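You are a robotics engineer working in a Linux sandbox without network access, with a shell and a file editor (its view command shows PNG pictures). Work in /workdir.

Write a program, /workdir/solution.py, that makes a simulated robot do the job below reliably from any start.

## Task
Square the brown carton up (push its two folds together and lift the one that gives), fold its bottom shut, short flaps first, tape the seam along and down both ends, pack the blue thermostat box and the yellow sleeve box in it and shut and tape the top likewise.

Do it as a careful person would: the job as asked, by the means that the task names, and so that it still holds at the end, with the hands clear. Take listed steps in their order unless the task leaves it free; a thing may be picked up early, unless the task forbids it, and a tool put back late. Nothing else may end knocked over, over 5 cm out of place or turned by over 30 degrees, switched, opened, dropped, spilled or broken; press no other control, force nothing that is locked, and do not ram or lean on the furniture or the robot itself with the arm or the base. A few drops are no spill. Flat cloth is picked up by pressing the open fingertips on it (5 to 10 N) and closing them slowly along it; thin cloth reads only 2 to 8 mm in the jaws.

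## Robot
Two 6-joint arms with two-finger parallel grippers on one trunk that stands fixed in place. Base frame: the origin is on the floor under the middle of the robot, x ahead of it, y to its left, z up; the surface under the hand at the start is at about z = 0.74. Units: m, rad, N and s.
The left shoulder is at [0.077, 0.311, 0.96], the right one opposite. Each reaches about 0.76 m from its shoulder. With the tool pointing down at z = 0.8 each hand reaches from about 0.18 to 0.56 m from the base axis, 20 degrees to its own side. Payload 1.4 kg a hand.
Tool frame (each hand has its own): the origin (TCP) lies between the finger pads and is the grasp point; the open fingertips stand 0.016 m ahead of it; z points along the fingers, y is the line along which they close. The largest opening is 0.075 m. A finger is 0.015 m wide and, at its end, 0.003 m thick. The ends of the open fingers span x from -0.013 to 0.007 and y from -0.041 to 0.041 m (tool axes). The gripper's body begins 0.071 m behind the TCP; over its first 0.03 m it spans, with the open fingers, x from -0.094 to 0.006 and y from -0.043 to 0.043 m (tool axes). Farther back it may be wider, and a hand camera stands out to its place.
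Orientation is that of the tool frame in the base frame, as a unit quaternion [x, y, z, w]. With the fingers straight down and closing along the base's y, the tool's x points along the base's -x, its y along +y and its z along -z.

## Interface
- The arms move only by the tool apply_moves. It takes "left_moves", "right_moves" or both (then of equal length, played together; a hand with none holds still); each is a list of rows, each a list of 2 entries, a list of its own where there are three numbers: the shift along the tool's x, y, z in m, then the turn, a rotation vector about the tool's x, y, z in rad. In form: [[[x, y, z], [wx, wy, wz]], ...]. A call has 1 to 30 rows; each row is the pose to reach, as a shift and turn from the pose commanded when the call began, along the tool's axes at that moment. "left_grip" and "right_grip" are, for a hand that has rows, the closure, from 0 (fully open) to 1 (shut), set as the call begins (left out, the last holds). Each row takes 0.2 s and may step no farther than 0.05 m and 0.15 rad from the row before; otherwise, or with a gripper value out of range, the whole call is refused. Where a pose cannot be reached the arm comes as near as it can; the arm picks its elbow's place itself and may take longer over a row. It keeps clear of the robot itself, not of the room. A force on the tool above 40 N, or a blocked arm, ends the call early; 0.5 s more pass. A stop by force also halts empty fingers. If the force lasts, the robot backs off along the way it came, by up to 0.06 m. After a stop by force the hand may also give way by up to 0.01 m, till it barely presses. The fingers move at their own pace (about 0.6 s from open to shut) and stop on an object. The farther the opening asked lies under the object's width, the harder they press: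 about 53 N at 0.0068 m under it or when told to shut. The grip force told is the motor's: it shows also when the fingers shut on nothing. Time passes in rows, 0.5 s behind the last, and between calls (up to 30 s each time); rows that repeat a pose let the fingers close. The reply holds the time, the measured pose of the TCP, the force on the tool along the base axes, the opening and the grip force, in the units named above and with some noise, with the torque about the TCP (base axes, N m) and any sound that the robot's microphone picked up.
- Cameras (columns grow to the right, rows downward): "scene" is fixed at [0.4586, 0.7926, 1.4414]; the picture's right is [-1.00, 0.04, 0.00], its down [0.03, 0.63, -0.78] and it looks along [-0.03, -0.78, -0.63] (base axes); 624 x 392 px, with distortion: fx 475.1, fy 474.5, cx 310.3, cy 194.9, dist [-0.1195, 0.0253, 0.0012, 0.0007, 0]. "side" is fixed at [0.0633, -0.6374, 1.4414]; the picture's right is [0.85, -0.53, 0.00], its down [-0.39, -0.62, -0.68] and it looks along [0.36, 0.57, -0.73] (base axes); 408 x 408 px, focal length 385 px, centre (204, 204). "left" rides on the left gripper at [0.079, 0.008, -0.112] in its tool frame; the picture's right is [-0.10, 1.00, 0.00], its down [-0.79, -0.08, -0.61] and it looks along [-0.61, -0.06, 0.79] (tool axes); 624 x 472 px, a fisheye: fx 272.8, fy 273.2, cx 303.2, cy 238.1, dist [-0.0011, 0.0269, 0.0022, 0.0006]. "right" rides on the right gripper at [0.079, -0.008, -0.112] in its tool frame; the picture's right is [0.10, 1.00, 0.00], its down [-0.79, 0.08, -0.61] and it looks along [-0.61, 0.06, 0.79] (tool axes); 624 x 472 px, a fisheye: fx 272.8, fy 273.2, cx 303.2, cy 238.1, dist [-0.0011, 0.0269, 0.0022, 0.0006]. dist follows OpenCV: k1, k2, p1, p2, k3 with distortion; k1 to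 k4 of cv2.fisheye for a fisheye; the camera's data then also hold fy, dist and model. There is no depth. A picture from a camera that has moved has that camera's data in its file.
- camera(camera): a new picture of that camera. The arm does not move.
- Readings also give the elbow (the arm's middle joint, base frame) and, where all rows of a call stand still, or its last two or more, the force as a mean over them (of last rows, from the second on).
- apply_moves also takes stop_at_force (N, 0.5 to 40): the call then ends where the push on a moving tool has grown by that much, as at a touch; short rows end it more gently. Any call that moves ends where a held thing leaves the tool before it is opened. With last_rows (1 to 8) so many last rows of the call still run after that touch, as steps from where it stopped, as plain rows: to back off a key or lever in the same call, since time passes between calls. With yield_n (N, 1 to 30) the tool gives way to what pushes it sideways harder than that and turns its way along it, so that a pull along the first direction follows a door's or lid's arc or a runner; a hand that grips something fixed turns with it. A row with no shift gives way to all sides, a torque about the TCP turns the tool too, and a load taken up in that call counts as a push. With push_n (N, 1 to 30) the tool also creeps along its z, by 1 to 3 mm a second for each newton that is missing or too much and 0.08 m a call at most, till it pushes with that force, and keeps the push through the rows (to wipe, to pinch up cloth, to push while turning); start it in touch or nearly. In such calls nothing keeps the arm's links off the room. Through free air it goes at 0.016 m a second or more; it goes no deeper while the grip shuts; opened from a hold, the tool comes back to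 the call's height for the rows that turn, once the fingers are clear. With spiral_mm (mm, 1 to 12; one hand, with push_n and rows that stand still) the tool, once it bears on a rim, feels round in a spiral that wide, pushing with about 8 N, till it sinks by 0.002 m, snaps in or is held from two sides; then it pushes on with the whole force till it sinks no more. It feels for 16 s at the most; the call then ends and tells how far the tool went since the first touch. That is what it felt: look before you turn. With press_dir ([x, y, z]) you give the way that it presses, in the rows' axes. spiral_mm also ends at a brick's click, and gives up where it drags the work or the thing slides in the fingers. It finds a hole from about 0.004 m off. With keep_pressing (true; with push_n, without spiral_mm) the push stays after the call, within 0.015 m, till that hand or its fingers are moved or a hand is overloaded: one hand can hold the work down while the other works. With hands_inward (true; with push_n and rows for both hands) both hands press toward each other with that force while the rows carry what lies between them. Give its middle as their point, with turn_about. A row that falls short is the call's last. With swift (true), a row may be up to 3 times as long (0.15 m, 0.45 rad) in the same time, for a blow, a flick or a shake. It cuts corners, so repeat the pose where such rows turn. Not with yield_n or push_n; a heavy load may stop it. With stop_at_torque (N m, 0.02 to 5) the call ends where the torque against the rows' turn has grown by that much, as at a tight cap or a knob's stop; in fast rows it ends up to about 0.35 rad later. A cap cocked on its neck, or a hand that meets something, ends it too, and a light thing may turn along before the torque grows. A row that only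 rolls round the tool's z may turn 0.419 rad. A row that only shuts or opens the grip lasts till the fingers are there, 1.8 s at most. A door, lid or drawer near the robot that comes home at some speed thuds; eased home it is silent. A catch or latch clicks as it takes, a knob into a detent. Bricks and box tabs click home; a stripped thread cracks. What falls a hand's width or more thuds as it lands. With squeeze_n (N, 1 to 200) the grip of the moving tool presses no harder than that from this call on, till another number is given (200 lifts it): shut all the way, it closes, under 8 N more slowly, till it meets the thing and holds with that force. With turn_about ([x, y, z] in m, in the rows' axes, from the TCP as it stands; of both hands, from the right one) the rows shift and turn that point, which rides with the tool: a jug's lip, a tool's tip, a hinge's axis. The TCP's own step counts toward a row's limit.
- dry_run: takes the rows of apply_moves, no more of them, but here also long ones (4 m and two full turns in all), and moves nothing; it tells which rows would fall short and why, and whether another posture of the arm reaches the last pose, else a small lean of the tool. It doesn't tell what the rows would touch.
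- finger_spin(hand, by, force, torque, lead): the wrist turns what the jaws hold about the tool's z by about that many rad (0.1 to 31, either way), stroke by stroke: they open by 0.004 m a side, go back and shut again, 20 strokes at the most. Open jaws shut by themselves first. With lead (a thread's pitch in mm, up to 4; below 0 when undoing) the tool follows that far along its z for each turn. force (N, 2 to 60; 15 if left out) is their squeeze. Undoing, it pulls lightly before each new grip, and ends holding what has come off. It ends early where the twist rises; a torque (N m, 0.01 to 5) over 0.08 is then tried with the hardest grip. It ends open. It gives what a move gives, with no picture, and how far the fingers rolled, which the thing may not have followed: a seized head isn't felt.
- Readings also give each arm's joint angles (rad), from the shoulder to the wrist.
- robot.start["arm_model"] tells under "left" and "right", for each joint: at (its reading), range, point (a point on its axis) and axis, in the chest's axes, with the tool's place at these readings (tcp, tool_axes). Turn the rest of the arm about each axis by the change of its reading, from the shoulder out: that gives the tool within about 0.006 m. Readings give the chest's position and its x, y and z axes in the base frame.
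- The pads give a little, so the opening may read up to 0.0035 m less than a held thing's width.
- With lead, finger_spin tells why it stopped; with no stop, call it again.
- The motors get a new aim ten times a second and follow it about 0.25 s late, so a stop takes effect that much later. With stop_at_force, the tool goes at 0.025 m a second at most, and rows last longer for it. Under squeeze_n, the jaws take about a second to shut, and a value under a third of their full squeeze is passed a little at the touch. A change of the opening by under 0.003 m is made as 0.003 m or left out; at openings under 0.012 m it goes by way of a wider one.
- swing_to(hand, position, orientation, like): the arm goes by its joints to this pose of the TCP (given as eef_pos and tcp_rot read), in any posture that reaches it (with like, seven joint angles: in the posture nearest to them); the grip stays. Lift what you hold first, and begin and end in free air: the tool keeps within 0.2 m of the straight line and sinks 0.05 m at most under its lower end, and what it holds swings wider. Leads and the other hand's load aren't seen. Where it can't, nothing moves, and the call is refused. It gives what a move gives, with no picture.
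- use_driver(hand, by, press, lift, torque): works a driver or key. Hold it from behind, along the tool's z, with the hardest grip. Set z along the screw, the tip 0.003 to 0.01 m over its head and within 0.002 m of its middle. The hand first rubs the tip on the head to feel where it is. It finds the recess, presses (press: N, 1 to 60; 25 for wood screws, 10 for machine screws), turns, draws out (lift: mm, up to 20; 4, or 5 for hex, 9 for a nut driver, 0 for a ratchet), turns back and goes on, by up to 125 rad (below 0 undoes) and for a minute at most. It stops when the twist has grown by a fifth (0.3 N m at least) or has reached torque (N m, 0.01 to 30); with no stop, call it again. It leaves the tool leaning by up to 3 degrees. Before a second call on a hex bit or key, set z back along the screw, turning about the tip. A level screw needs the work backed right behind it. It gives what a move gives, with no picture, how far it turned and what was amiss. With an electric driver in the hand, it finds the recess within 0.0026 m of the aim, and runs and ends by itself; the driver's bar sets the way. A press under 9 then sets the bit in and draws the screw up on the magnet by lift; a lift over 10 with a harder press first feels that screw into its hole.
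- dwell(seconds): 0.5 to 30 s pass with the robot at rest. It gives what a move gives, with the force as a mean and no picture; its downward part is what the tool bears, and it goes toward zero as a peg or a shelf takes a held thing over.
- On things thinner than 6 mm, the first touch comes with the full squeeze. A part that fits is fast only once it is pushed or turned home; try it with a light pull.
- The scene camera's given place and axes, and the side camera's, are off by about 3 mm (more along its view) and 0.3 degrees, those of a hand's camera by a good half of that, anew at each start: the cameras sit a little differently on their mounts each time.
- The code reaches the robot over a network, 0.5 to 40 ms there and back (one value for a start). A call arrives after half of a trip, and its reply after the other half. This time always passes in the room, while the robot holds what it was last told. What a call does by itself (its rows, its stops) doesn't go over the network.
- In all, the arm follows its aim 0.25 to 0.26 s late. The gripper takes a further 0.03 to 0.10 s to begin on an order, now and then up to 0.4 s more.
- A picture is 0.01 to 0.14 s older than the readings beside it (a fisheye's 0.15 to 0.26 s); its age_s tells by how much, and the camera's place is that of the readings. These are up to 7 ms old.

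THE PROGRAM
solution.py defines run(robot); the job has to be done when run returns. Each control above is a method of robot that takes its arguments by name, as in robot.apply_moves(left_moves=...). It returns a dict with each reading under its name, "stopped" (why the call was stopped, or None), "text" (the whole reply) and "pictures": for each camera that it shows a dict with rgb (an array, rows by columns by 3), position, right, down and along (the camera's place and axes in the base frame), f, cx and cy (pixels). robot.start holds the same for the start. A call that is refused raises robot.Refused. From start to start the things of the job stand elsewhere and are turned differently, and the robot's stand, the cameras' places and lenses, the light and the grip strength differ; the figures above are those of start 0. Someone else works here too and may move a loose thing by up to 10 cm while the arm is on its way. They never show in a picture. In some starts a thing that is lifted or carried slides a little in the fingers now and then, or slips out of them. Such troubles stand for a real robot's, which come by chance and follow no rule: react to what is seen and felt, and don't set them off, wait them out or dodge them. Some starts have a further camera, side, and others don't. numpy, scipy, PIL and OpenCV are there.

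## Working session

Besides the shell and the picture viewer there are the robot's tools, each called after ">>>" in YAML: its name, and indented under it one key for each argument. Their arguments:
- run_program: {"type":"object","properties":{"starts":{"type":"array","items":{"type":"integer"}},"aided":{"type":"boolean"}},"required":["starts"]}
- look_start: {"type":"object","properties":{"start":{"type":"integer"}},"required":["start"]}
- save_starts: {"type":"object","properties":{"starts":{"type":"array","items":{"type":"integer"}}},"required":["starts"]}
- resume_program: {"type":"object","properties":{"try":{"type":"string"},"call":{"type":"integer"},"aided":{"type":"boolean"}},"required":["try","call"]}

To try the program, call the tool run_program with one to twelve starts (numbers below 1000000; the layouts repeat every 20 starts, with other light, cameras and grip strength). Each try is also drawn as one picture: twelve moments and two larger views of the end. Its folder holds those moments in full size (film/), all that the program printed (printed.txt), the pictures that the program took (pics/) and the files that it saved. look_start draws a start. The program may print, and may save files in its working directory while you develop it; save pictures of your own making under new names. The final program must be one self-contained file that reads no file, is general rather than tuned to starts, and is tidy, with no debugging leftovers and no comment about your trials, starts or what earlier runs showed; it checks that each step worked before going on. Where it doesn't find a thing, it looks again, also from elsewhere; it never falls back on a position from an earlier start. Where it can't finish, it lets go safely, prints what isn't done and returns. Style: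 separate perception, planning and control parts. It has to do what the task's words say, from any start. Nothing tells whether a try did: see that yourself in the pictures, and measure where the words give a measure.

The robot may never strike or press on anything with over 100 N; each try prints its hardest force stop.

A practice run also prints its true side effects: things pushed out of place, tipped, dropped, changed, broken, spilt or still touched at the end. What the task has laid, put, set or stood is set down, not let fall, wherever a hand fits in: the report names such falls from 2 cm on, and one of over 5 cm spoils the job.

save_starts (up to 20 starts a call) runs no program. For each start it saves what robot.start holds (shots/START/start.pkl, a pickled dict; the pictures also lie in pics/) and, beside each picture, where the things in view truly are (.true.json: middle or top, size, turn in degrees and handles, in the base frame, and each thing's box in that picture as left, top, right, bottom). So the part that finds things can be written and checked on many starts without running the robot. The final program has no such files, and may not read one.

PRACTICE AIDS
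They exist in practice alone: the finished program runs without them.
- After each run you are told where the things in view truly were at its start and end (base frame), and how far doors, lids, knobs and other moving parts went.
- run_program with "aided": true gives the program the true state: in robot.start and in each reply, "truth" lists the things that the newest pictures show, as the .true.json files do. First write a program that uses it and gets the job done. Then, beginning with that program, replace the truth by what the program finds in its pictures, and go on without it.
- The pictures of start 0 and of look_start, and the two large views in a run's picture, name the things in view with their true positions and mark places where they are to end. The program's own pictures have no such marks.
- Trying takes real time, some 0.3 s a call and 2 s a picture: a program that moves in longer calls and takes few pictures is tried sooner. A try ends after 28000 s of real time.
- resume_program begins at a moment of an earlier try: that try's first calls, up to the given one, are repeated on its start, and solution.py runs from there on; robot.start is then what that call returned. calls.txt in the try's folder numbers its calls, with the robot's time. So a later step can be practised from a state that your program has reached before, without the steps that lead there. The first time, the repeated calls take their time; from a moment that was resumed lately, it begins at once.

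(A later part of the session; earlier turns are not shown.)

```bash
cd /workdir; cat src/h_carton.py src/i_flaps.py
```

```text
# ---------------------------------------------------------------------------------------------
# The job: the carton
# ---------------------------------------------------------------------------------------------

def tip_at(point, R):
    """The tool's pose with its fingertips at a point."""
    return Pose(point - R @ FINGERTIP, R)


def pressing(point, R, force):
    return Press(tip_at(point, R), force, point)


def drawn_back(cell, carton, gap=0.015):
    """The carton, as much nearer to the robot as it needs to be to keep off the leaflet."""
    if "leaflet" not in cell.things:
        return carton
    corners = cell.things["leaflet"].board.inv() @ carton.hull().corners()
    return carton.but(x=carton.x - max(0, (corners[:, 0].max() + gap) / cos(28)))


def slide_into_place(cell):
    """Drags the flat carton, with a fingertip of each hand, to where it can be worked on."""
    body = cell.body
    goal = max((drawn_back(cell, FLAT.but(x=0.42, y=-0.145, yaw=yaw)) for yaw in (-15, -8, 0)),
               key=lambda carton: carton.x - 0.001 * carton.yaw)

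    def stages(carton, hand, style, force=0):
        azimuth, dip, x = style
        spot = [x, 0.13 * SIDE[hand], 0.009]
        R = frame(heading(azimuth, dip), -X)
        return [pressing(carton.base.toward(goal.base, share) @ spot, R, -force * Z)
                for share in np.linspace(0, 1, 5)]

    def styles(carton):
        rooms = cell.rooms("carton")
        left = choose(product((-60, -80), (60, 50, 40), (0, -0.03, 0.03, 0.07)),
                      lambda style: ease(rooms, {"left": stages(carton, "left", style)}),
                      "slide the carton", 0.025)
        right = choose(product((30, 90, 140), (75, 60), (0, 0.03, 0.06)),
                       lambda style: ease(rooms, {"left": stages(carton, "left", left),
                                                  "right": stages(carton, "right", style)}),
                       "slide the carton", 0.022)
        return {"left": left, "right": right}

    def ways(carton, force):
        return {hand: stages(carton, hand, style, force) for hand, style in styles(carton).items()}

    for _ in range(3):
        if cell.things["carton"].moved_from(goal) < 0.02:
            return
        carton = cell.approach("carton", PLACE, lambda c: {
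            hand: way[0].raised(0.05) for hand, way in ways(c, 0).items()}, grip=1)
        light, firm = ways(carton, 0), ways(carton, 7)
        body.move(step=0.012, rest=2, **{hand: [light[hand][0], firm[hand][0]] for hand in HANDS})
        body.move(step=0.012, rest=2, **firm)
        body.move(rest=3, **{hand: [light[hand][-1].raised(0.06)] for hand in HANDS})
        cell.things["carton"] = goal
        cell.look("carton")
    if cell.things["carton"].moved_from(goal) > 0.04:
        raise Trouble("the flat carton does not slide")


OPENED = {**PLACE, "wall": 12}


def square_up(cell):
    """Pushes the two folds together: the left fingertip holds one, and the right one lifts the
    other along its arc. The walls are bent well past square, since they spring back."""
    body = cell.body

    def front(carton):
        return carton.base @ Pose(Y * WIDTH * cos(carton.wall) / 2)

    def stop(carton, out, force=0.0):
        R = front(carton).R @ frame(heading(-80, 35), -X)
        return pressing(front(carton) @ [0, LENGTH / 2 + 0.003 + out, 0.001], R, -force * Z)

    def lift(carton, angle, out=0.0):
        spot = [0, -0.108 - 0.147 * cos(angle) - out, 0.001 + 0.142 * sin(angle)]
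        return tip_at(front(carton) @ spot, front(carton).R @ rx(22) @ DOWN)

    flat = cell.approach("carton", PLACE, lambda c: {
        "left": stop(c, 0.025).raised(0.04), "right": lift(c, 0, 0.025).raised(0.04)}, grip=1)
    body.move(step=0.012, left=[stop(flat, 0.015, 1)], right=[lift(flat, 0, 0.022)], rest=1)
    body.move(step=0.005, left=[stop(flat, 0, 1), stop(flat, 0, 3)],
              right=[lift(flat, 0, 0.005), lift(flat, 0, -0.008)], rest=1)
    arc = [lift(flat, angle, -np.interp(angle, (0, 25, 50, 75), (0.008, 0.035, 0.02, 0)))
           for angle in range(5, 126, 5)]
    body.move(step=0.01, right=arc[:10])
    tell(50) #dev
    body.move(step=0.02, right=arc[10:], rest=3)
    tell(125) #dev
    body.move(step=0.02, right=[lift(flat, angle) for angle in range(120, 44, -5)])
    body.move(left=[stop(flat, 0.05).raised(0.02), stop(flat, 0.1).raised(0.08)],
              right=[lift(flat, 45, 0.04), lift(flat, 45, 0.08).raised(0.1)], rest=2)
    cell.things["carton"] = flat.sheared(58.0, "near")
    if cell.look("carton", OPENED, others=[flat]).wall < 40:
        raise Trouble("the carton has not opened")


def tipping(carton, goal, grasp):
    """The right hand's poses, on the upper flap, that stand the lying carton up as the goal."""
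    first_bend, skew, along, side = grasp
    below = FLAP if carton.under < 45 else CARD / 2
    edge = np.array([-WIDTH * sin(carton.wall) / 2 - CARD, 0, -HEIGHT / 2 - below])
    hinge = carton.pose.inv() @ carton.hinge("far")
    hand = Pose([0, along, 0.06], rx(skew) @ frame(-Z, side * Y))
    poses = []
    for angle, bend in ((0, first_bend), (20, first_bend - 17), (45, 0), (60, 0), (75, -3), (90, -5)):
        share = min(angle / 60, 1)
        R = rz(carton.yaw + share * (goal.yaw - carton.yaw)) @ ry(angle - 90)
        foot = (1 - share) * (carton.pose @ edge) + share * (goal.pose @ edge)
        poses.append(Pose(foot - R @ edge, R) @ hinge @ Pose(R=ry(bend)) @ hand)
    return poses


def stand_up(cell, places):
    """Takes the lying carton by its upper flap and stands it on its far end, so that it will be at
    one of the places (x, y, yaw) once it is square. The hand holds on."""
    body, plans = cell.body, []

    def ways(carton, place, grasp):
        goal = carton.but(lying=False, wall=90.0, x=place[0], y=place[1], yaw=place[2])
        goal = goal.sheared(carton.wall, "far")
        poses = tipping(carton, goal, grasp)
        low = poses[0].raised(0.012 - 0.06 * sin(grasp[0]))
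        return goal, [low.shifted(-0.04 * carton.base.R[:, 0]), low] + poses

    def rate(carton, place, grasp):
        way = ways(carton, place, grasp)[1]
        return min(ease(cell.rooms("carton", opening=OPEN), {"right": way[:3]}),
                   ease(cell.rooms("carton"), {"right": way[3:]}))

    def stances(carton):
        options = product(places, product((32, 45, 55), (30, 15, 0, 45), (0.035, 0), (-1, 1)))
        plans.append(choose(options, lambda o: rate(carton, *o), "stand the carton up", 0.022))
        log("tip plan", plans[-1]) #dev
        return {"right": ways(carton, *plans[-1])[1][0]}

    doubts = OPENED if cell.things["carton"].under < 45 else PLACE
    goal, way = ways(cell.approach("carton", doubts, stances, grip=0), *plans[-1])
    body.move(step=0.01, right=way[:3])
    if not pinch_card(cell, "right"):
        raise Trouble("the upper flap is not between the fingers")
    body.move(step=0.012, turn=2.5, right=way[3:], rest=3)
    body.relax("right")
    cell.things["carton"] = goal


def pinch_card(cell, hand):
    """Shuts a hand on a flap. Returns whether it has it."""
    cell.body.grip([hand], 1, rows=6)
    cell.engaged.add(hand)
    return 0.0012 < cell.body.opening[hand] < 0.012


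def release_card(cell, hand):
    """Opens a hand on a flap and draws it off along its fingers."""
    body = cell.body
    pose = body.pose(hand)
    body.move(grip=0.6, rest=3, **{hand: [pose]})
    body.move(step=0.012, rest=2, **{hand: [pose.backed(0.06)]})
    cell.engaged.discard(hand)


STANDING = {**PLACE, "wall": 10, "sway": 3, "near": 8, "left": 8, "far": 8, "right": 8}


def true_up(cell):
    """While the right hand holds the far flap, the left fingertip pushes the near wall along until
    the carton stays square."""
    body = cell.body

    def push(carton, wall, style, out=0.0):
        point = carton.sheared(wall, "far").walls()["left"][1] @ [0.005 + out, 0.05, 0.03]
        return tip_at(point, carton.base.R @ frame(heading(*style), -X))

    def way(carton, goal, style):
        return [push(carton, carton.wall, style, 0.035)] + [
            push(carton, wall, style) for wall in np.linspace(carton.wall, goal, 6)]

    def style(carton):
        held = [body.pose("right")] * 7
        return choose(product((-80, -65, -50), (35, 25, 45)), lambda s: ease(
            cell.rooms("carton"), {"left": way(carton, 115, s), "right": held}), "square the carton")

    carton = cell.approach("carton", STANDING, lambda c: {"left": way(c, 90, style(c))[0]}, 1, HANDS)
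    chosen, goal = style(carton), 96.0
    for _ in range(5):
        if carton.wall > 87:
            return
        poses = way(carton, goal, chosen)
        body.move(step=0.01, left=poses, rest=3)
        tell(f'pushed {goal:.0f}') #dev
        body.move(step=0.012, left=[push(carton, wall, chosen) for wall in np.linspace(goal, 75, 3)]
                  + [push(carton, 75, chosen, 0.03)], rest=2)
        cell.things["carton"] = carton.sheared(max(carton.wall, 80), "far")
        carton = cell.look("carton", STANDING)
        goal = min(goal + 4 + 1.5 * (90 - carton.wall), 133)
    if carton.wall < 78:
        raise Trouble("the carton does not stay square")


def stand_bottom_up(cell):
    stand_up(cell, [(0.345, -0.08, 9), (0.345, -0.1, 6)])
    tell('stood') #dev
    true_up(cell)
    release_card(cell, "right")
    tell('free') #dev


def turn_over(cell):
    """Takes the carton, which stands on its top flaps, between two fingertips. They hold its end
    walls near one side, so that it swings round as it is lifted, and lay it down."""
    body = cell.body
    lying = drawn_back(cell, Carton(lying=True, under=90.0, x=0.42, y=-0.06))
    first = Carton(x=lying.x - 0.03, y=lying.y)

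    def squeeze(hand, middle, yaw, pitch, force=0.0, out=0.0):
        outward = rz(yaw) @ Y * SIDE[hand]
        R = rz(yaw) @ ry(-pitch) @ frame([0, -SIDE[hand], -1], -X)
        return pressing(middle + outward * (LENGTH / 2 + 0.004 + out), R, -force * outward)

    def middle(carton):
        return carton.pose @ [-0.045, 0, -0.009]

    def drag(carton, hand, pitch):
        near = [squeeze(hand, middle(carton), carton.yaw, pitch, 0, out) for out in (0.035, 0.005)]
        return near + [squeeze(hand, middle(carton) + share * (middle(first) - middle(carton)),
                               (1 - share) * carton.yaw, pitch + share * (35 - pitch), 7)
                       for share in np.linspace(0, 1, 5)]

    def pitch(carton, hand):
        return choose((35, 20, 5, 50), lambda p: ease(cell.rooms("carton"), {hand: drag(carton, hand, p)}),
                      "turn the carton over")

    carton = cell.approach("carton", SHUT, lambda c: {
        hand: drag(c, hand, pitch(c, hand))[0] for hand in HANDS}, grip=1)
    ways = {hand: drag(carton, hand, pitch(carton, hand)) for hand in HANDS}
    body.move(step=0.006, rest=2, **{hand: way[:3] for hand, way in ways.items()})
    body.move(step=0.012, turn=3, **{hand: way[3:] for hand, way in ways.items()})
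    tell('dragged') #dev
    laid = lying.pose @ [0.045, 0, 0.009]
    top = np.array([laid[0], laid[1], TABLE + 0.182])
    swing = (((middle(first) + top) / 2, 25), (top, 10), (laid, 0))
    body.move(step=0.008, rest=2, **{hand: [squeeze(hand, at, 0, p, 8) for at, p in swing[:2]] for hand in HANDS}); tell('top') #dev
    body.move(step=0.008, rest=2, **{hand: [squeeze(hand, at, 0, p, 8) for at, p in swing[2:]] for hand in HANDS})
    body.move(step=0.015, rest=2, **{hand: [squeeze(hand, laid, 0, 0, 0, 0.04),
                                            squeeze(hand, laid + 0.08 * Z, 0, 15, 0, 0.08)]
                                     for hand in HANDS})
    cell.things["carton"] = lying
    if not cell.look("carton", PLACE, others=[carton.at(first.base)]).lying:
        raise Trouble("the carton has not swung round")


def stand_upright(cell):
    stand_up(cell, [(0.35, -0.04, 15), (0.35, -0.05, 12)])
    release_card(cell, "right")
    cell.look("carton", UPRIGHT, ("right",))


SHUT = {**PLACE, "sway": 3}
UPRIGHT = {**PLACE, "near": 8, "left": 8, "far": 8, "right": 8}


def free_measures(carton):
    """What may have changed about a standing carton."""
    return STANDING if carton.under < 45 else UPRIGHT


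# Flaps

TRACK = 0.015
BAR_DIP = 54
BAR_TIP, BAR_HEEL = np.array([-0.004, 0, 0.016]), np.array([-0.09, 0, -0.052])


def short_flap_ways(carton, style):
    """Both fingertips' poses that fold the short flaps; then the right fingers' sloping edge slides
    on until it lies across both, and the left tip leaves."""
    azimuth, pitch = style
    rim = carton.rim
    tools = {"left": rim.R @ ry(-pitch) @ rx(-32) @ DOWN,
             "right": rim.R @ frame(heading(azimuth, BAR_DIP), Z)}

    def on_flap(hand, bend, radius):
        flap = carton.flap(hand, bend)
        point = flap @ [0.006, 0, radius] + rim.R[:, 0] * TRACK
        return pressing(point, tools[hand], -flap.R[:, 0] * 3.5 * max(bend, 0) / 90)

    def across(y, height, force):
        pose = Pose(rim @ [TRACK, y, height] - tools["right"] @ BAR_TIP, tools["right"])
        return Press(pose, -force * Z, pose @ ((BAR_TIP + BAR_HEEL) / 2))

    bends = (-30, -10, 5, 20, 35, 50, 65, 80, 88)
    right = [on_flap("right", bend, 0.06) for bend in bends]
    left = [on_flap("left", bend, np.interp(bend, (50, 88), (0.06, 0.04))) for bend in bends]
    right += [across(-0.04, 0.005, 2), across(0.05, 0.005, 2)] + [across(0.05, -0.002, 6)] * 3
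    left += [on_flap("left", 101, 0.034)] * 3
    left += [on_flap("left", 60, 0.03).raised(0.01), on_flap("left", 0, 0.05).shifted(0.04 * rim.R[:, 1])]
    return {"left": left, "right": right}


def near_flap_grip(carton, bend, pitch, lead=0, back=0.0):
    """The left hand's pose that holds the near flap by its end. With a lead, the hand is rolled
    ahead of the flap."""
    tool = Pose([0, -0.092, 0.054], ry(-lead) @ frame([0, cos(pitch), -sin(pitch)], -Z))
    return (carton.flap("near", bend) @ tool).backed(back)


def near_flap_way(carton, style):
    """Poses that take the near flap, crease it and bring it back to about where it will rest."""
    pitch, lead = style
    bend = carton.near
    way = [near_flap_grip(carton, bend, pitch, max(lead - bend, 0), back) for back in (0.05, 0)]
    return way + [near_flap_grip(carton, max(b, bend), pitch) for b in (25, 38, 52, 66, 82, 62, 44)]


def far_flap_way(carton, style):
    """The right fingertip's poses that draw the far flap down flat and let it up again."""
    pitch, lean = style
    tool = carton.rim.R @ ry(-pitch) @ rx(lean) @ DOWN

    def on_flap(bend, force):
        flap = carton.flap("far", bend)
        return pressing(flap @ [0.008, 0, 0.058], tool, -flap.R[:, 0] * force)

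    first = on_flap(carton.far - 22, 0)
    bends = np.linspace(carton.far - 5, 92, 9)
    return ([first.raised(0.05), first] + [on_flap(bend, 0.11 * max(bend, 0)) for bend in bends]
            + [on_flap(70, 3), on_flap(45, 0), on_flap(25, 0), on_flap(25, 0).raised(0.05)])


def plan_flaps(cell, carton):
    """The ways for the short flaps and the near flap, and the style of the grip on that."""
    shut, wide = cell.rooms("carton"), cell.rooms("carton", opening=OPEN)

    def rate_short(style):
        return min(ease(shut, {hand: way}) for hand, way in short_flap_ways(carton, style).items())

    def rate_near(style):
        way = near_flap_way(carton, style)
        return min(ease(wide, {"left": way[:2]}), ease(shut, {"left": way[2:]}))

    short = choose(product((90, 96), (0, 15, -15)), rate_short, "fold the short flaps")
    near = choose(product((10, 20, 30, 0), (0, 15)), rate_near, "fold the near flap")
    return short_flap_ways(carton, short), near


def fold_short_flaps(cell):
    """Folds the short flaps and leaves the right hand lying across them."""
    body = cell.body
    carton = cell.approach("carton", free_measures(cell.things["carton"]), lambda c: {
        hand: way[0] for hand, way in plan_flaps(cell, c)[0].items()}, grip=1)
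    ways = plan_flaps(cell, carton)[0]
    body.move(step=0.009, **{hand: way[:9] for hand, way in ways.items()}); tell('short') #dev
    body.move(step=0.009, **{hand: way[9:11] for hand, way in ways.items()}); tell('slid') #dev
    body.move(step=0.009, rest=2, **{hand: way[11:] for hand, way in ways.items()}); tell('bar') #dev
    cell.things["carton"] = carton.but(left=90.0, right=90.0)
    cell.engaged.add("right")


def take_near_flap(cell):
    """Grips the near flap with the left hand. Returns the poses that crease it, and the style."""
    doubts = {**free_measures(cell.things["carton"]), "left": 0.1, "right": 0.1}
    carton = cell.approach("carton", doubts, lambda c: {
        "left": near_flap_way(c, plan_flaps(cell, c)[1])[0]}, grip=0)
    style = plan_flaps(cell, carton)[1]
    way = near_flap_way(carton, style)
    cell.body.move(step=0.01, left=way[:2])
    if not pinch_card(cell, "left"):
        raise Trouble("the near flap is not between the fingers")
    return way[2:], style[0]


def fold_far_flap(cell):
    body = cell.body

    def way(carton):
        left = body.pose("left")

        def rate(style):
            poses = far_flap_way(carton, style)
            return ease(cell.rooms("carton"), {"left": [left] * len(poses), "right": poses})

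        return far_flap_way(carton, choose(product((0, 10, 20), (20, 35, 45)), rate, "fold the far flap"))

    doubts = {**free_measures(cell.things["carton"]), "left": 0.1, "right": 0.1}
    carton = cell.approach("carton", doubts, lambda c: {"right": way(c)[0]}, grip=1)
    poses = way(carton)
    body.move(step=0.01, right=poses[:11], rest=4)
    tell('far down') #dev
    body.move(step=0.012, right=poses[11:], rest=2)
    cell.things["carton"] = carton.but(far=44.0)


def carry(cell, place, pitch):
    """Slides the carton to a place by its near flap, which the left hand holds."""
    carton = cell.things["carton"]
    goal = carton.at(place)
    start, end = (near_flap_grip(c, 44, pitch) for c in (carton, goal))
    cell.body.move(step=0.012, turn=3, rest=3, left=[start.raised(0.004), end.raised(0.004), end])
    cell.things["carton"] = goal


def fold_flaps(cell):
    """Folds the short flaps, creases the long ones over them, and brings the carton to where its
    seam can be taped."""
    body = cell.body
    fold_short_flaps(cell)
    way, pitch = take_near_flap(cell)
    body.move(step=0.01, turn=5, left=way[:2], rest=2); tell('near 38') #dev
    bar = body.pose("right")
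    body.move(step=0.015, right=[bar.raised(0.02), bar.backed(0.12).raised(0.02)]); tell('bar off') #dev
    cell.engaged.discard("right")
    body.move(step=0.01, turn=5, left=way[2:-2], rest=4)
    tell('near down') #dev
    body.move(step=0.01, turn=5, left=way[-2:])
    cell.things["carton"] = cell.things["carton"].but(near=44.0)
    fold_far_flap(cell)
    tell('far up') #dev
    cell.rest("right")
    carry(cell, taping_place(cell, pitch), pitch)
    release_card(cell, "left")
    tell('carried') #dev
```

```bash
cd /workdir; cat src/j_tape.py src/y_run.py src/z_dev.py; cat dev/build.sh dev/mock3.py dev/mock_extra.py dev/lg dev/sp
```

```text
# ---------------------------------------------------------------------------------------------
# The job: tape
# ---------------------------------------------------------------------------------------------

GUN_WEIGHT, GUN_CENTRE = 5.0, np.array([0.018, 0, 0.029])
GUN_IN_HAND = {"x": 0.008, "y": 0.002, "z": 0.005, "yaw": 2, "pitch": 8, "roll": 2}
# The gun is moved with the camera toward its handle's end, and used with the camera toward its nose.
MOVING_GRASP = Pose([-0.064, HANDLE[1], 0.026], frame(heading(0, 62), -X))
WORKING_GRASP = Pose([-0.064, HANDLE[1], 0.024], frame(heading(0, 76), X))


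def grasp_ease(cell, base, grasp):
    pose = base @ grasp
    return ease(cell.rooms("tape gun", opening=OPEN), {"right": [pose, pose.backed(0.07)]})


def grip_gun(cell, grasp):
    body = cell.body
    gun = cell.approach("tape gun", PLACE, lambda g: {"right": (g.base @ grasp).backed(0.07)}, 0)
    cell.gun_home = cell.gun_home or gun.base
    pose = gun.base @ grasp
    body.move(step=0.015, rest=2, right=[pose.backed(0.03), pose])
    body.grip(["right"], 1, rows=6)
    if abs(body.opening["right"] - 0.021) > 0.006:
        raise Trouble("the tape gun's handle is not between the fingers")
    held = cell.held["right"] = cell.things.pop("tape gun").but(origin=Pose()).at(grasp.inv())
    body.carried["right"] = [(GUN_WEIGHT, held.base @ GUN_CENTRE)]
    return gun.base


def set_gun_down(cell, place):
    """Lowers the gun from just above a place, and lets go."""
    body = cell.body
    held = feel_and_look(cell, "right", GUN_IN_HAND)
    pose = place @ held.base.inv()
    body.move(step=0.006, rest=2, right=[pose.raised(0.012), pose])
    body.carried["right"] = []
    body.move(step=0.006, right=[pose])
    let_go(cell, "right")
    body.move(step=0.02, rest=2, right=[pose.backed(0.07)])
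    return cell.look("tape gun", hands=("right",))


def move_gun(cell, place):
    start = grip_gun(cell, MOVING_GRASP)
    way = [start.toward(place, share).raised(0.014) @ MOVING_GRASP for share in np.linspace(0, 1, 4)]
    cell.body.move(step=0.012, turn=4, rest=2, right=way)
    return set_gun_down(cell, place)


def lay_gun_ready(cell):
    """Turns the gun on the table until the hand can take it the way that it is used."""
    for _ in range(3):
        gun = cell.look("tape gun", hands=("right",))
        if grasp_ease(cell, gun.base, WORKING_GRASP) > 0.01:
            return
        spots = sorted(product(np.arange(0.36, 0.5, 0.03), np.arange(-0.64, -0.5, 0.03), (35, 45, 55)),
                       key=lambda s: np.hypot(s[0] - gun.x, s[1] - gun.y) + 0.001 * s[2])
        spot = choose(spots, lambda s: min(grasp_ease(cell, on_table(*s), grasp)
                                           for grasp in (MOVING_GRASP, WORKING_GRASP)), "turn the tape gun")
        move_gun(cell, on_table(*spot))
    raise Trouble("the tape gun does not lie so that it can be used")


def put_gun_back(cell):
    for _ in range(3):
        if cell.gun_home is None:
            return
        distance, angle = cell.things["tape gun"].base.apart(cell.gun_home)
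        if distance < 0.015 and angle < 10:
            return
        move_gun(cell, cell.gun_home)
    raise Trouble("the tape gun is not back in its place")


# The roller's path, as (along the seam, above the rim, lean of the gun, push along, push down).
END, TOP, DEPTH = LENGTH / 2 + CARD + 0.012, CARD / 2 + 0.012, 0.06
WAITING = (-END - 0.04, 0.02, 10, 0, 0)
ONTO_FIRST_END = [(-END - 0.025, -DEPTH, 10, 0, 0), (-END, -DEPTH, 10, 0, 0), (-END, -DEPTH, 10, 5, 0)]
UP_FIRST_END = [(-END, -0.005, 10, 5, 0)]
FIRST_HALF = [(-END, 0.01, 10, 3, 0), (-0.113, 0.024, 10, 2, 0), (-0.097, 0.024, 10, 0, 0),
              (-0.092, TOP, 10, 1, 4), (-0.04, TOP, 0, 1, 4), (0, TOP, -5, 1, 4)]
SECOND_HALF = [(0.04, TOP, 15, 0, 4), (0.095, TOP, 52, 0, 4), (0.105, TOP, 52, 0, 3),
               (0.117, TOP, 52, 0, 0), (END + 0.005, 0.006, 52, 0, 0), (END + 0.003, -0.005, 52, 0, 0),
               (END, -0.008, 52, -4, 0), (END, -DEPTH, 52, -4, 0)]
CUTTING = [(END, -DEPTH, 33, -4, 0)]
LEAVING = [(END + 0.02, -0.04, 33, 0, 0), (END + 0.02, 0.04, 20, 0, 0), (0.05, 0.05, 10, 0, 0),
           (-END - 0.04, 0.05, 10, 0, 0)]
NOSE_DOWN = np.array([[0, 0, -1.0], [0, -1, 0], [-1, 0, 0]])


def roller_way(carton, held, path):
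    """The right hand's poses that take the roller of the gun it holds along a path."""
    rim, way = carton.rim, []
    for y, z, lean, along, down in path:
        R, roller = rim.R @ rx(-lean) @ NOSE_DOWN, rim @ [0, y, z]
        pose = Pose(roller - R @ ROLLER, R) @ held.base.inv()
        way.append(Press(pose, rim.R @ [0, along, -down], roller))
    return way


def holding(carton, height, force=0.0):
    """The left fingers' sloping edge across the seam, ahead of the roller."""
    R, point = carton.rim.R @ frame(heading(-160, 56), Z), carton.rim @ [0, 0.06, height]
    return Press(Pose(point - R @ (BAR_TIP + BAR_HEEL) / 2, R), -force * Z, point)


def keeping(carton, height, force=0.0):
    """The left fingertip on the far flap, beside the roller's path."""
    R = carton.rim.R @ frame(heading(-168, 58), Z) @ rz(-29)
    return pressing(carton.rim @ [0.056, 0.072, height], R, -force * Z)


def taping_ease(cell, carton):
    held = Gun(origin=Pose()).at(WORKING_GRASP.inv())
    rooms = {"left": cell.room("left", ["carton"], 0.0, alone=True),
             "right": cell.room("right", ["carton"], 0.022, held, alone=True)}
    first = roller_way(carton, held, [WAITING, ONTO_FIRST_END[0], FIRST_HALF[-1]])
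    last = roller_way(carton, held, [*SECOND_HALF[:2], SECOND_HALF[4], SECOND_HALF[-1], *CUTTING])
    left = [holding(carton, 0.075)] + [holding(carton, 0)] * 2 + [keeping(carton, 0)] * len(last)
    return ease(rooms, {"left": left, "right": first + last})


def taping_place(cell, pitch):
    carton = cell.things["carton"].but(near=44.0, far=44.0)
    rooms = cell.rooms("carton")

    def rate(spot):
        there = carton.at(on_table(*spot))
        if drawn_back(cell, there).x < there.x:
            return -1
        leaving = [near_flap_grip(there, 44, pitch, back=back) for back in (0, 0.06)]
        return min(taping_ease(cell, there), ease(rooms, {"left": leaving}))

    spots = product(np.arange(0.4, 0.33, -0.015), np.arange(-0.18, -0.03, 0.02), range(30, 51, 4))
    return on_table(*choose(spots, rate, "tape the carton", 0.03))


def hold_flaps_shut(cell):
    body = cell.body
    doubts = {**free_measures(cell.things["carton"]), "left": 0.1, "right": 0.1}
    cell.view("right", cell.things["carton"].rim.p, cell.things["carton"].rim @ [-0.03, -0.27, 0.13])
    carton = cell.approach("carton", doubts, lambda c: {"left": holding(c, 0.085)}, 1, HANDS)
    way = [holding(carton, *stage) for stage in ((0.065, 0), (0.05, 2), (0.035, 6), (0.02, 10), (0.002, 14))]
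    body.move(step=0.008, rest=3, left=way)
    cell.engaged.add("left")
    cell.things["carton"] = carton.but(near=90.0, far=90.0)
    return cell.look("carton", {**doubts, "near": 4, "far": 4})


def lay_tape(cell, carton):
    """Rolls the tape up one end, along the seam and down the other end, and cuts it there."""
    body = cell.body
    cell.travel("right", roller_way(carton, cell.held["right"], [WAITING])[0])
    held = feel_and_look(cell, "right", GUN_IN_HAND)

    def roll(path, step=0.005, rest=0):
        body.heard = ""
        body.move(step=step, turn=3, rest=rest, right=roller_way(carton, held, path))
        tell_gun(carton, path[-1]) #dev
        return body.heard

    roll([WAITING] + ONTO_FIRST_END[:1], 0.015)
    roll(ONTO_FIRST_END[1:], rest=3)
    if "rip" not in roll(UP_FIRST_END):
        raise Trouble("the tape does not catch on the carton")
    roll(FIRST_HALF, 0.006)
    body.move(step=0.012, rest=2, left=[holding(carton, 0.002), holding(carton, 0.025), keeping(carton, 0.025),
                                        keeping(carton, 0.003), keeping(carton, 0.003, 10)])
    roll(SECOND_HALF[:2]) #dev
    roll(SECOND_HALF[2:])
    if "snap" not in roll(CUTTING, rest=3):
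        raise Trouble("the tape has not been cut")
    body.move(step=0.015, right=roller_way(carton, held, LEAVING[:1]))
    body.move(step=0.015, left=[keeping(carton, 0.003), keeping(carton, 0.05).shifted(0.02 * carton.rim.R[:, 0])])
    cell.engaged.discard("left")
    body.move(step=0.02, right=roller_way(carton, held, LEAVING[1:]))


def tape_seam(cell):
    lay_gun_ready(cell)
    carton = hold_flaps_shut(cell)
    place = grip_gun(cell, WORKING_GRASP)
    cell.body.move(step=0.015, right=[place.raised(0.06) @ WORKING_GRASP])
    lay_tape(cell, carton)
    cell.travel("right", place.raised(0.05) @ cell.held["right"].base.inv())
    set_gun_down(cell, place)


# ---------------------------------------------------------------------------------------------
# The job: packing
# ---------------------------------------------------------------------------------------------

def pack_box(cell, name):
    """Sets a box down in the middle of the carton, on the one before. The hand is as long as the
    carton, so it goes in upright and along the seam."""
    body, floor = cell.body, 2 * CARD + len(cell.packed) * BOX_SIZE[2]

    def plan(box):
        rooms = cell.rooms(name, opening=OPEN)
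        return choose(box_grasps((0,), (0,), (0,)), lambda g: ease(rooms, {
            "left": [box.base @ box_grasp(*g)]}), f"take the {name}")

    def inside(carton, height, tilt=0):
        return carton.base @ Pose([0, -0.008, height], rz(-90) @ ry(-tilt) @ DOWN)

    pick_box(cell, "left", name, plan)
    carton = cell.approach("carton", UPRIGHT, lambda c: {"left": inside(c, 0.245, 15)}, None, HANDS)
    held = feel_and_look(cell, "left", IN_HAND)
    lowest = held.blocks()[0].corners()[:, 2].max()
    way = [inside(carton, 0.245, 15), inside(carton, 0.15), inside(carton, floor + lowest + 0.001)]
    body.move(step=0.012, rest=3, left=way)
    tell('in') #dev
    let_go(cell, "left", 0.12)
    body.move(step=0.015, rest=2, left=way[1::-1])
    tell('out', 'left'); log(_D['truth'][name]) #dev
    cell.things.pop(name)
    cell.packed.append(name)


def pack(cell):
    middle = cell.things["carton"].rim.p
    cell.view("right", middle, middle + [0, -0.3, 0.22])
    for name in BOXES:
        if name not in cell.packed:
            pack_box(cell, name)


def clear_hands(cell):
    cell.rest(*HANDS)


STEPS = [survey, calibrate, find_things, clear_the_table, slide_into_place, square_up,
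         stand_bottom_up, fold_flaps, tape_seam, turn_over, stand_upright, pack, fold_flaps,
         tape_seam, put_gun_back, clear_hands]


def run(robot):
    cell = Cell(robot)
    for step in STEPS:
        step(cell)


# ---- development harness
import pickle as _pk, time as _time, traceback as _tb, os as _os
np.set_printoptions(precision=3, suppress=True, linewidth=170, legacy='1.25')
_LOG = open('log.txt', 'w'); _D = dict(k=0, truth={}, fresh=set(), t0=_time.time(), nfit=0, clock=0)
def log(*a): print(*[round(x, 3) if isinstance(x, float) else x for x in a], file=_LOG, flush=True)
class _Robot:
    def __init__(s, r): s._r = r; s.Refused = r.Refused; s.start = r.start; _note(r.start)
    def __getattr__(s, name):
        def call(**a):
            _D['k'] += 1; r = getattr(s._r, name)(**a)
            if name != 'camera': _D['fresh'] = set(); _D['clock'] = r.get('clock', 0)
            else: r['pictures'][a['camera']]['call'] = _D['k']
            _note(r); return r
        return call
def _note(r):
    for t in r.get('truth') or []:
        n = t['name'].replace('brown carton ', ''); _D['truth'][n] = t; _D['fresh'].add(n)
def log_move(body, rows, r):
    o = f" [{_D['k']}] t={r.get('clock', 0):.0f}"
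    for h in rows:
        a, m = body.aims[h], body.readings[h]
        o += f" {h[0]} {body.pose(h).p} e{np.round((m.p - a.p) * 1e3)} {a.apart(m)[1]:.1f}d F{np.round(r[h + '_wrist_force'])} w{body.opening[h]:.3f}"
    log(o)
    extra = [l for l in r['text'].split('\n') if l and not l.startswith(('clock', 'left_', 'right_', 'chest', 'left joints', 'right joints'))]
    if extra: log('   TEXT', str(extra)[:200])
def _true(thing):
    T, F = _D['truth'], _D['fresh']
    if thing.name != 'carton':
        n = 'red tape gun' if thing.name == 'tape gun' else thing.name
        if n not in F: return ''
        t = T[n]; c = thing.base @ (Z * t['size'][2] / 2); o = f"err {np.round((c - t['centre']) * 1e3)} yaw {wrap(thing.base.yaw - t['yaw'], 180):.1f} tilt {t['tilt']}"
        if 'handles' in t: o += f" handle {np.round((thing.base @ [-.0933, -.017, .029] - t['handles'][0]) * 1e3)}"
        return o
    W = {k: w.p for k, (_, w) in thing.walls().items()}; o = ''
    for n in ('brown carton', 'back wall', 'left wall', 'right wall'):
        if n in F:
            c = np.array(T[n]['centre']); k = min(W, key=lambda k: np.linalg.norm(W[k] - c)); o += f" {k[0]}{np.round((W[k] - c) * 1e3).astype(int)}"
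    return o + ' | ' + ' '.join('%s=%.0f' % (''.join(w[0] for w in k.split()), T[k]['now']) for k in sorted(F) if 'now' in T[k] and (abs(T[k]['now']) > 4 and k not in ('back wall', 'right wall')))
def tell(tag='', cam='scene'):
    if 'mock' in _os.getcwd(): return
    _D['robot'].camera(camera=cam); T, F = _D['truth'], _D['fresh']; c = T.get('brown carton', {}) if 'brown carton' in F else {}
    log(f"T [{_D['k']}] {tag}", c.get('centre'), c.get('yaw'), c.get('tilt'), ' '.join('%s=%.0f' % (''.join(w[0] for w in k.split()), T[k]['now']) for k in sorted(F) if 'now' in T[k] and (abs(T[k]['now']) > 2.5 and k not in ('back wall',))))
def tell_gun(carton, stage):
    if 'mock' in _os.getcwd(): return
    tell(stage); T = _D['truth']; t = T['red tape gun']
    if 'red tape gun' not in _D['fresh']: return
    c = np.array(t['centre']); d = c - t['handles'][0]; Q = Q0 = carton.rim.R @ rx(-stage[2]) @ NOSE_DOWN
    for _ in range(3): Q = from_rotvec(np.cross(unit(Q @ [.0933, .017, 0]), unit(d))) @ Q
    w = [np.array(T[k]['centre']) for k in ('left wall', 'right wall')]; m = carton.rim.inv() @ np.mean(w, axis=0)
    log('   roller', np.round((carton.rim.inv() @ (c + Q @ [.1415, -.05, 0])) * 1e3), 'tilt', np.round(carton.rim.R.T @ to_rotvec(Q @ Q0.T) / DEG, 1), 'carton', np.round((m + Z * HEIGHT / 2) * 1e3))
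def log_fit(fit):
    t = fit.thing; _D['nfit'] += 1
    log(f"# [{_D['k']}] fit{_D['nfit']} {t.name[:6]} q={fit.quality:.2f}", ' '.join(f"{p.name[:2]}{m}/{s}" for p, m, s in zip(fit.pictures, fit.match, fit.seen)),
        ' '.join(f"{k}={getattr(t, k):.3f}" if k in 'xyz' else f"{k}={getattr(t, k):.0f}" for k in fit.names), f"sd{max(fit.errors.get('x', 0), fit.errors.get('y', 0)) * 1e3:.1f}", _true(t))
    pics = [dict(name=p.name, data={k: v for k, v in p.data.items() if k != 'rgb'}, camera=p.camera, doubt=p.doubt, spheres=p.spheres, screens=p.screens, usable=np.packbits(p.usable > .5)) for p in fit.pictures]
    _dump(dict(thing=t, guess=fit.guess, doubts=dict(zip(fit.names, fit.scale)), pics=pics, cameras=fit.cameras, truth={k: _D['truth'][k] for k in _D['fresh']}), 'fit%d.pkl' % _D['nfit'])
class _P(_pk.Pickler):
    def persistent_id(s, o):
        if isinstance(o, _Robot): return 'robot'
        if isinstance(o, type) and globals().get(o.__name__) is o and o.__module__ == Pose.__module__: return o.__name__
        if o is IDEAL['left']: return 'left'
        if o is IDEAL['right']: return 'right'
class _U(_pk.Unpickler):
    def persistent_load(s, n): return _D.get('robot') if n == 'robot' else IDEAL[n] if n in IDEAL else globals()[n]
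def _dump(o, f):
    with open(f, 'wb') as h: _P(h).dump(o)
def run(robot):
    robot = _D['robot'] = _Robot(robot); first = 0
    if RESUME:
        r = robot._r.dwell(seconds=0.5); q = np.delete(r['left_joint angles'] + r['right_joint angles'], [2, 9]); first = RESUME[1]
        cell, _D['k'], _D['truth'] = min((_U(open('/workdir/runs/%s/step%d.pkl' % (d, first), 'rb')).load() for d in RESUME[0]),
                                         key=lambda c: np.abs(np.r_[c[0].body.q['left'], c[0].body.q['right']] - q).sum()); _D['k'] += 1
        cell.__dict__ = {**Cell(_pk.load(open('/workdir/shots/0/start.pkl', 'rb')) and type('R', (), dict(start=_pk.load(open('/workdir/shots/0/start.pkl', 'rb'))))).__dict__, **cell.__dict__}
    else: cell = Cell(robot)
    for i, step in enumerate(STEPS + [None]):
        if i < first: continue
        _dump((cell, _D['k'], _D['truth']), 'step%d.pkl' % i)
        log(f"== step {i} {getattr(step, '__name__', 'end')} at call {_D['k']} t={_D['clock']:.0f} real={_time.time() - _D['t0']:.0f}")
        if step is None or i == LAST: break
        try: do_step(cell, step) if 'do_step' in globals() else step(cell)
        except Exception as e:
            log('!!', repr(e), '' if isinstance(e, Trouble) else _tb.format_exc()); print('failed in', step.__name__, repr(e)[:100]); break
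    if 'mock' not in _os.getcwd():
        for c in ('scene', 'left', 'right'): robot.camera(camera=c)
#!/bin/bash
# build.sh [last step or -] [step rundirs...]  -> development build (resumes at that step in whichever run matches)
cd /workdir; L=${1:--}; [ "$L" = - ] && L=None; S=$2; shift; shift
( cat src/[a-z]_*.py; echo "LAST=$L"; if [ -n "$S" ]; then echo "RESUME=('$*'.split(),$S)"; for d in $*; do echo $d $(grep "== step $S " runs/$d/log.txt) >&2; done; else echo "RESUME=None"; fi ) > solution.py
"""offline check of planning: perfect arms, perfect sight.  mock3.py STARTS"""
import sys,pickle,numpy as np,os,json,time
from scipy.spatial.transform import Rotation as Rot
L=json.load(open('/workdir/dev/layouts.json')); src=open('/workdir/solution.py').read()
def one(a):
    d=f'/tmp/mock/{a}'; os.system(f'rm -rf {d}'); os.makedirs(d); os.chdir(d)
    ns={}; exec(compile(src,'/workdir/solution.py','exec'),ns); ns['RESUME']=None; Pose=ns['Pose']; lay=L[str(a)]; cellbox=[]; low={}
    class M:
        class Refused(Exception): pass
        def __init__(s):
            s.start=pickle.load(open(f'/workdir/shots/{a}/start.pkl','rb')); s.cur={k:v for k,v in s.start.items() if k!='pictures'}; s.cur.update(text='heard: rip snap',stopped=None)
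        def apply_moves(s,**k):
            Q={}
            for h in('left','right'):
                Q[h]=np.delete(s.cur[h+'_joint angles'],2)[None]
                if h+'_moves' in k:
                    P=Pose(s.cur[h+'_eef_pos'],Rot.from_quat(s.cur[h+'_tcp_rot']).as_matrix()); W=[P@Pose(d,Rot.from_rotvec(w).as_matrix()) for d,w in k[h+'_moves']]
                    for u,v in zip([P]+W,W):
                        dd,aa=u.apart(v); assert dd<.05 and aa<8.59,('row',dd,aa)
                    Q[h]=np.array([ns['IDEAL'][h].joints(x) for x in W]); q=Q[h][-1]; P=W[-1]; m=ns['joint_margin'](Q[h]).min(); low['margin']=min(low.get('margin',(9,)),(round(m,2),ns['_D']['k']))
                    s.cur[h+'_eef_pos']=list(P.p); s.cur[h+'_tcp_rot']=Rot.from_matrix(P.R).as_quat().tolist(); s.cur[h+'_joint angles']=[q[0],q[1],0,*q[2:]]
                    if h+'_grip' in k:
                        w=.075*(1-k[h+'_grip'])
                        if w<.01 and cellbox:
                            c=cellbox[0]
                            if c.held[h]: w=s.cur[h+'_gripper_width']
                            elif s.cur[h+'_gripper_width']>.02:
                                for n,t in c.things.items():
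                                    if min(b.distance(P.p) for b in t.solids())<.003: w=max(w,.054 if 'box' in n else .022 if 'gun' in n else .003)
                        s.cur[h+'_gripper_width']=w
                    s.cur['clock']+=.2*len(W)*(h=='left' or 'left_moves' not in k)
            if cellbox:
                c=cellbox[0]; S={}
                for h in Q:
                    r=c.room(h,[n for n in c.things if n!='leaflet'],alone=True); r.blocks=c.things['leaflet'].solids() if 'leaflet' in c.things else []
                    low['fixed']=min(low.get('fixed',(9,)),(round(r.gap(Q[h],0).min(),3),ns['_D']['k'],h)); S[h]=r.arm.spheres(Q[h],r.tool_spheres)
                (A,ra),(B,rb)=S.values(); low['arms']=min(low.get('arms',(9,)),(round((np.linalg.norm(A[:,:,None]-B[:,None],axis=-1)-ra[:,None]-rb).min(),3),ns['_D']['k']))
            s.cur['clock']+=.5; return dict(s.cur)
        def camera(s,camera): return dict(pictures={camera:{}})
        def dwell(s,seconds): return dict(s.cur)
    def put(cell,n,t): x,y,yaw=lay[n]; cell.things[n]=t.but(x=x,y=y,yaw=yaw)
    def survey(cell): cellbox.append(cell); put(cell,'carton',ns['FLAT']); put(cell,'leaflet',ns['Leaflet']())
    def calibrate(cell):
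        if os.environ.get('CAL'):
          for h in ('right','left'):
            cell.rest(ns['OTHER'][h]); P,_=ns['viewpoints'](cell.room(h),cell.eyes.mounts[h],cell.things['carton'].pose.p,far=.45 if h=='left' else .36,steepness=32); ns['log']('views',len(P))
            for q in ns['spread_out'](P,cell.body.q[h],5): cell.travel(h,q)
    def find_things(cell):
        put(cell,'tape gun',ns['Gun']()); cell.unknown=[]
        for n,c in ns['BOXES'].items(): put(cell,n,ns['Box'](name=n,colour=c))
    ns['STEPS'][:3]=[survey,calibrate,find_things]; C=ns['Cell']
    C.look=lambda s,name,*a,**k: s.things[name]; C.measure=lambda s,t,*a,**k: t[0]; C.seek=C.measure; ns['Eyes'].take=lambda s,*n:[]
    ns['feel_and_look']=lambda cell,h,*a,**k: cell.held[h]
    if os.path.exists('/workdir/dev/mock_extra.py'): exec(open('/workdir/dev/mock_extra.py').read(),ns)
    t=time.time(); ns['run'](M()); print('start',a,ns['_D']['k'],'calls',round(ns['_D']['clock']),'s robot',round(time.time()-t),'s cpu',low,flush=True)
if __name__=='__main__':
    import multiprocessing as mp
    A=sys.argv[1:] if sys.argv[1]!='all' else range(20)
    with mp.Pool(2,maxtasksperchild=1) as p: p.map(one,A,1)
_true_up=true_up
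def true_up(cell):
    look=Cell.look; n=[0]
    def fake(s,name,*a,**k):
        n[0]+=1
        if n[0]>1: s.things[name]=s.things[name].sheared(90.,'far')
        return s.things[name]
    Cell.look=fake; _true_up(cell); Cell.look=look
def pinch_card(cell,hand): cell.body.grip([hand],1); cell.engaged.add(hand); return True
_D['truth']={n:0 for n in BOXES}
#!/bin/bash
# lg RUNDIR [from step] [regex]
sed -n "/== step ${2:-0} /,\$p" /workdir/runs/$1/log.txt | grep -E "${3:-.}" | cut -c1-${W:-190}
#!/bin/bash
rm -f /workdir/v/a.png; ( echo "exec(open('/workdir/dev/sol.py').read())"; cat ) > /tmp/s2.py; OMP_NUM_THREADS=1 python3 /tmp/s2.py "$@"
```

```bash
cd /workdir; dev/build.sh 8 5 044_start19 044_start4 044_start12; ls runs | tail -8; cat dev/opt_tape.py | head -60; cat dev/fake.py; cat dev/sol.py
```

```text
043_start18
043_start21
044_start12
044_start19
044_start4
044_start7
045_start19
046_start19
exec(open('/workdir/dev/sol.py').read()); exec(open('/workdir/dev/fake.py').read())
import sys
under=float(sys.argv[1]); leaf={'t':(.49,-.12,1),'u':(.51,-.23,-15),'m':(.56,-.27,-7),'f':(.62,-.26,-4)}[sys.argv[2]]
c.things={'leaflet':Leaflet(x=leaf[0],y=leaf[1],yaw=leaf[2])}
NOSE_DOWN=np.array([[0,0,-1],[0,-1,0],[-1,0,0.]])
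def gun_at(k,y,z,lean):
    R=k.rim.R@rx(-lean)@NOSE_DOWN; return Pose(k.rim@[0,y,z]-R@ROLLER,R)
GS=np.vstack([b.spheres() for b in Gun(origin=Pose()).solids()]); HS=hand_spheres(.022); RL=c.rooms()['left']; BL=c.obstacles()
L=52
def ev(v,show=False):
    xc,yc,yaw,t,gx,a,el,roll,kx,ky,ah=v
    k=Carton(x=xc,y=yc,yaw=yaw,under=under,near=42,far=42,left=88,right=88); gr=Pose([gx,-.017,.024],frame([sin(t),0,-cos(t)],X)); gi=gr.inv()
    RR=Room(IDEAL['right'],np.vstack([HS,np.c_[gi@GS[:,:3],GS[:,3]]]),BL); rooms={'left':RL,'right':RR}
    w1=[gun_at(k,*p)@gr for p in [(-.15,.03,10),(-.13,-.06,10),(-.12,.02,10),(-.01,.015,-5)]]; w2=[gun_at(k,*p)@gr for p in [(.04,.015,15),(.095,.015,L),(.123,.01,L),(.12,-.06,L),(.13,-.06,32)]]
    R=k.rim.R@frame(heading(ah,57),Z); hold=Pose(k.rim@[0,.06,0]-R@((BAR_TIP+BAR_HEEL)/2),R)
    R=k.rim.R@frame(heading(a,el),Z)@rz(-roll); keep=tip_at(k.rim@[kx,ky,0],R)
    qr=np.array([IDEAL['right'].joints(p) for p in w1+w2]); ql=np.array([IDEAL['left'].joints(p) for p in (hold,hold.raised(.075),keep,keep.raised(.03))])
    mr=joint_margin(qr).min(); ml=joint_margin(ql).min(); gr_=RR.gap(qr).min(); gl=RL.gap(ql).min()
    A,ra=IDEAL['left'].spheres(ql,RL.tool_spheres); B,rb=IDEAL['right'].spheres(qr,RR.tool_spheres)
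    d=lambda a,b:(np.linalg.norm(a[:,None]-b.reshape(-1,3)[None],axis=-1)-ra[:,None]-np.tile(rb,len(b))).min()
    gh=d(A[0],B[3:4]); gk=d(A[2],B[3:])
    low=(A[2][ra>.012][:,2]-ra[ra>.012]).min()-k.rim.p[2]
    lf=-(c.things['leaflet'].board.inv()@np.vstack([b.corners() for b in k.blocks()]))[:,0].max()
    sc=[mr/.18,gr_/.03,ml/.13,gl/.025,gh/.025,gk/.035,abs(cos(ah))/.8,(low+.01)/.018,lf/.018]
    if show: print(under,sys.argv[2],'%.2f'%min(sc),np.round(v,3).tolist(),np.round(sc,1))
    return min(sc)+0.02*np.minimum(sc,2).mean()
lo=np.array([.33,-.28,5,-10,-.09,-220,30,-90,.03,-.0,-200]); hi=np.array([.47,0,70,35,-.058,-100,80,90,.06,.085,-130])
for seed,m in enumerate(([.40,-.1,45,15,-.062,-150,58,0,.05,.05,-155],[.41,-.18,22,15,-.062,-150,58,0,.05,.05,-150])):
  rng=np.random.default_rng(seed); m=np.array(m,float); sd=(hi-lo)*.12
  for it in range(26):
    V=np.clip(m+sd*rng.standard_normal((50,11)),lo,hi); V[0]=m; f=np.array([ev(v) for v in V]); e=V[np.argsort(-f)[:10]]; m=e.mean(0); sd=.7*sd+.3*e.std(0)*1.2
  ev(e[0],True)
import types
class C(Cell):
    def __init__(s): 
        s.body=types.SimpleNamespace(arms=dict(IDEAL),opening={h:0 for h in HANDS}); s.things={}; s.held={h:None for h in HANDS}; s.unknown=[]
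c=C()
# loads the built solution for offline use:  exec(open('/workdir/dev/sol.py').read())
import os,pickle,glob,json,time
os.makedirs('/tmp/w',exist_ok=True); os.chdir('/tmp/w')
exec(compile(open('/workdir/solution.py').read(),'/workdir/solution.py','exec'))
_s=open('/workdir/dev/lib.py').read(); exec(_s[_s.index('def rq('):])
def log(*a): print(*a)
def load(f): return _U(open(f,'rb')).load()
def load_fit(run,n):
    d=load(f'/workdir/runs/{run}/fit{n}.pkl'); P=[]
    for m in d['pics']:
        k=m['data'].get('call',0); f=glob.glob(f"/workdir/runs/*_start{run.split('start')[1]}/pics/{k:03d}_{m['name']}.png"); f=[x for x in sorted(f) if x.split('/')[3]<=run][-1]
        p=Picture(m['name'],dict(m['data'],rgb=cv2.imread(f)[:,:,::-1]),m['camera'],m['doubt'],m['spheres']); p.screens=m['screens']; p.usable=np.unpackbits(m['usable'])[:p.usable.size].reshape(p.usable.shape).astype(np.float32); P.append(p)
    d['P']=P; return d
def show_fits(items,cols=3,scale=.8,only=None):
    ims=[]
    for run,n in items:
        d=load_fit(run,n)
        ims+=[label(draw(p,d['thing'].blocks(),c,scale,mask=False),f"{run[:3]}/{run.split('start')[1]} fit{n} {p.name}") for p,c in zip(d['P'],d['cameras']) if not only or p.name in only]
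    sheet(ims,cols)044_start19 == step 5 square_up at call 87 t=129 real=179
044_start4 == step 5 square_up at call 90 t=138 real=184
044_start12 == step 5 square_up at call 85 t=129 real=185
```

>>> resume_program:
  try: "044_start19"
  call: 87
  aided: true

```text
start 19: the program ran to its end; ended at 235 s after 70 calls; force stops 0; side effects: none; picture: runs/047_start19/film.png
truly, at the start (base frame, m): brown carton middle [0.4, -0.152, 0.742], turned -87.0 degrees; blue thermostat box middle [0.406, 0.105, 0.76], turned -89.0 degrees; brown carton inside top [0.356, -0.154, 0.818], turned -87.0 degrees; yellow sleeve box middle [0.52, 0.207, 0.76], turned -124.0 degrees; brown carton left bottom flap middle [0.314, -0.127, 0.748], turned to 0.0 degrees (shut 90.0, open 0.0); brown carton front bottom flap middle [0.312, -0.157, 0.742], turned to 0.0 degrees (shut 90.0, open 0.0); brown carton left wall middle [0.399, -0.122, 0.748], turned to 2.0 degrees (shut 90.0, open 0.0); brown carton back bottom flap middle [0.32, -0.306, 0.751], turned to 0.0 degrees (shut 90.0, open 0.0); brown carton left top flap middle [0.484, -0.118, 0.748], turned to 0.0 degrees (shut 90.0, open 0.0); brown carton back wall middle [0.408, -0.302, 0.751], turned to 178.0 degrees (shut 90.0, open 0.0); brown carton front top flap middle [0.489, -0.147, 0.742], turned to 0.0 degrees (shut 90.0, open 0.0); brown carton right bottom flap middle [0.325, -0.336, 0.744], turned to -0.0 degrees (shut 90.0, open 0.0); brown carton right wall middle [0.41, -0.332, 0.744], turned to 2.0 degrees (shut 90.0, open 0.0); brown carton back top flap middle [0.497, -0.297, 0.751], turned to 0.0 degrees (shut 90.0, open 0.0)
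truly, at the end (base frame, m): brown carton middle [0.397, -0.022, 0.866], turned 2.0 degrees; blue thermostat box middle [0.338, 0.203, 0.76], turned 0.0 degrees; brown carton inside top [0.394, 0.054, 0.911], turned 2.0 degrees; yellow sleeve box middle [0.504, 0.204, 0.76], turned -180.0 degrees; brown carton front bottom flap middle [0.397, -0.022, 0.955], turned to 0.5 degrees (shut 90.0, open 0.0); brown carton left bottom flap middle [0.345, 0.029, 0.951], turned to 0.9 degrees (shut 90.0, open 0.0); brown carton left wall middle [0.344, 0.029, 0.866], turned to 41.8 degrees (shut 90.0, open 0.0); brown carton front top flap middle [0.397, -0.023, 0.778], turned to -0.3 degrees (shut 90.0, open 0.0); brown carton left top flap middle [0.344, 0.03, 0.782], turned to -0.8 degrees (shut 90.0, open 0.0); brown carton back bottom flap middle [0.505, 0.085, 0.955], turned to 0.9 degrees (shut 90.0, open 0.0); brown carton back wall middle [0.505, 0.085, 0.866], turned to 138.2 degrees (shut 90.0, open 0.0); brown carton right bottom flap middle [0.557, 0.034, 0.951], turned to 0.1 degrees (shut 90.0, open 0.0); brown carton right wall middle [0.557, 0.034, 0.866], turned to 41.8 degrees (shut 90.0, open 0.0); brown carton back top flap middle [0.505, 0.085, 0.778], turned to 0.4 degrees (shut 90.0, open 0.0); brown carton right top flap middle [0.557, 0.034, 0.782], turned to 0.6 degrees (shut 90.0, open 0.0); leaflet middle [0.773, -0.123, 0.873], turned -98.0 degrees
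truly, parts that move: brown carton left bottom flap turns from 90 (shut) to 0 (open) degrees: 0 at the start, 0 to 1.5 on the way, 0.9 at the end; brown carton front bottom flap turns from 90 (shut) to 0 (open) degrees: 0 at the start, 0 to 0.5 on the way, 0.5 at the end; brown carton left wall turns from 90 (shut) to 0 (open) degrees: 2 at the start, 2 to 119.7 on the way, 41.8 at the end; brown carton back bottom flap turns from 90 (shut) to 0 (open) degrees: 0 at the start, -21.6 to 10.5 on the way, 0.9 at the end; brown carton left top flap turns from 90 (shut) to 0 (open) degrees: 0 at the start, -4.5 to 0 on the way, -0.8 at the end; brown carton back wall turns from 90 (shut) to 0 (open) degrees: 178 at the start, 60.3 to 178 on the way, 138.2 at the end; brown carton front top flap turns from 90 (shut) to 0 (open) degrees: 0 at the start, -0.3 to 13.3 on the way, -0.3 at the end; brown carton right bottom flap turns from 90 (shut) to 0 (open) degrees: -0 at the start, -4.8 to 1.4 on the way, 0.1 at the end
failed in fold_flaps Stopped('a move stopped: out of reach')
```

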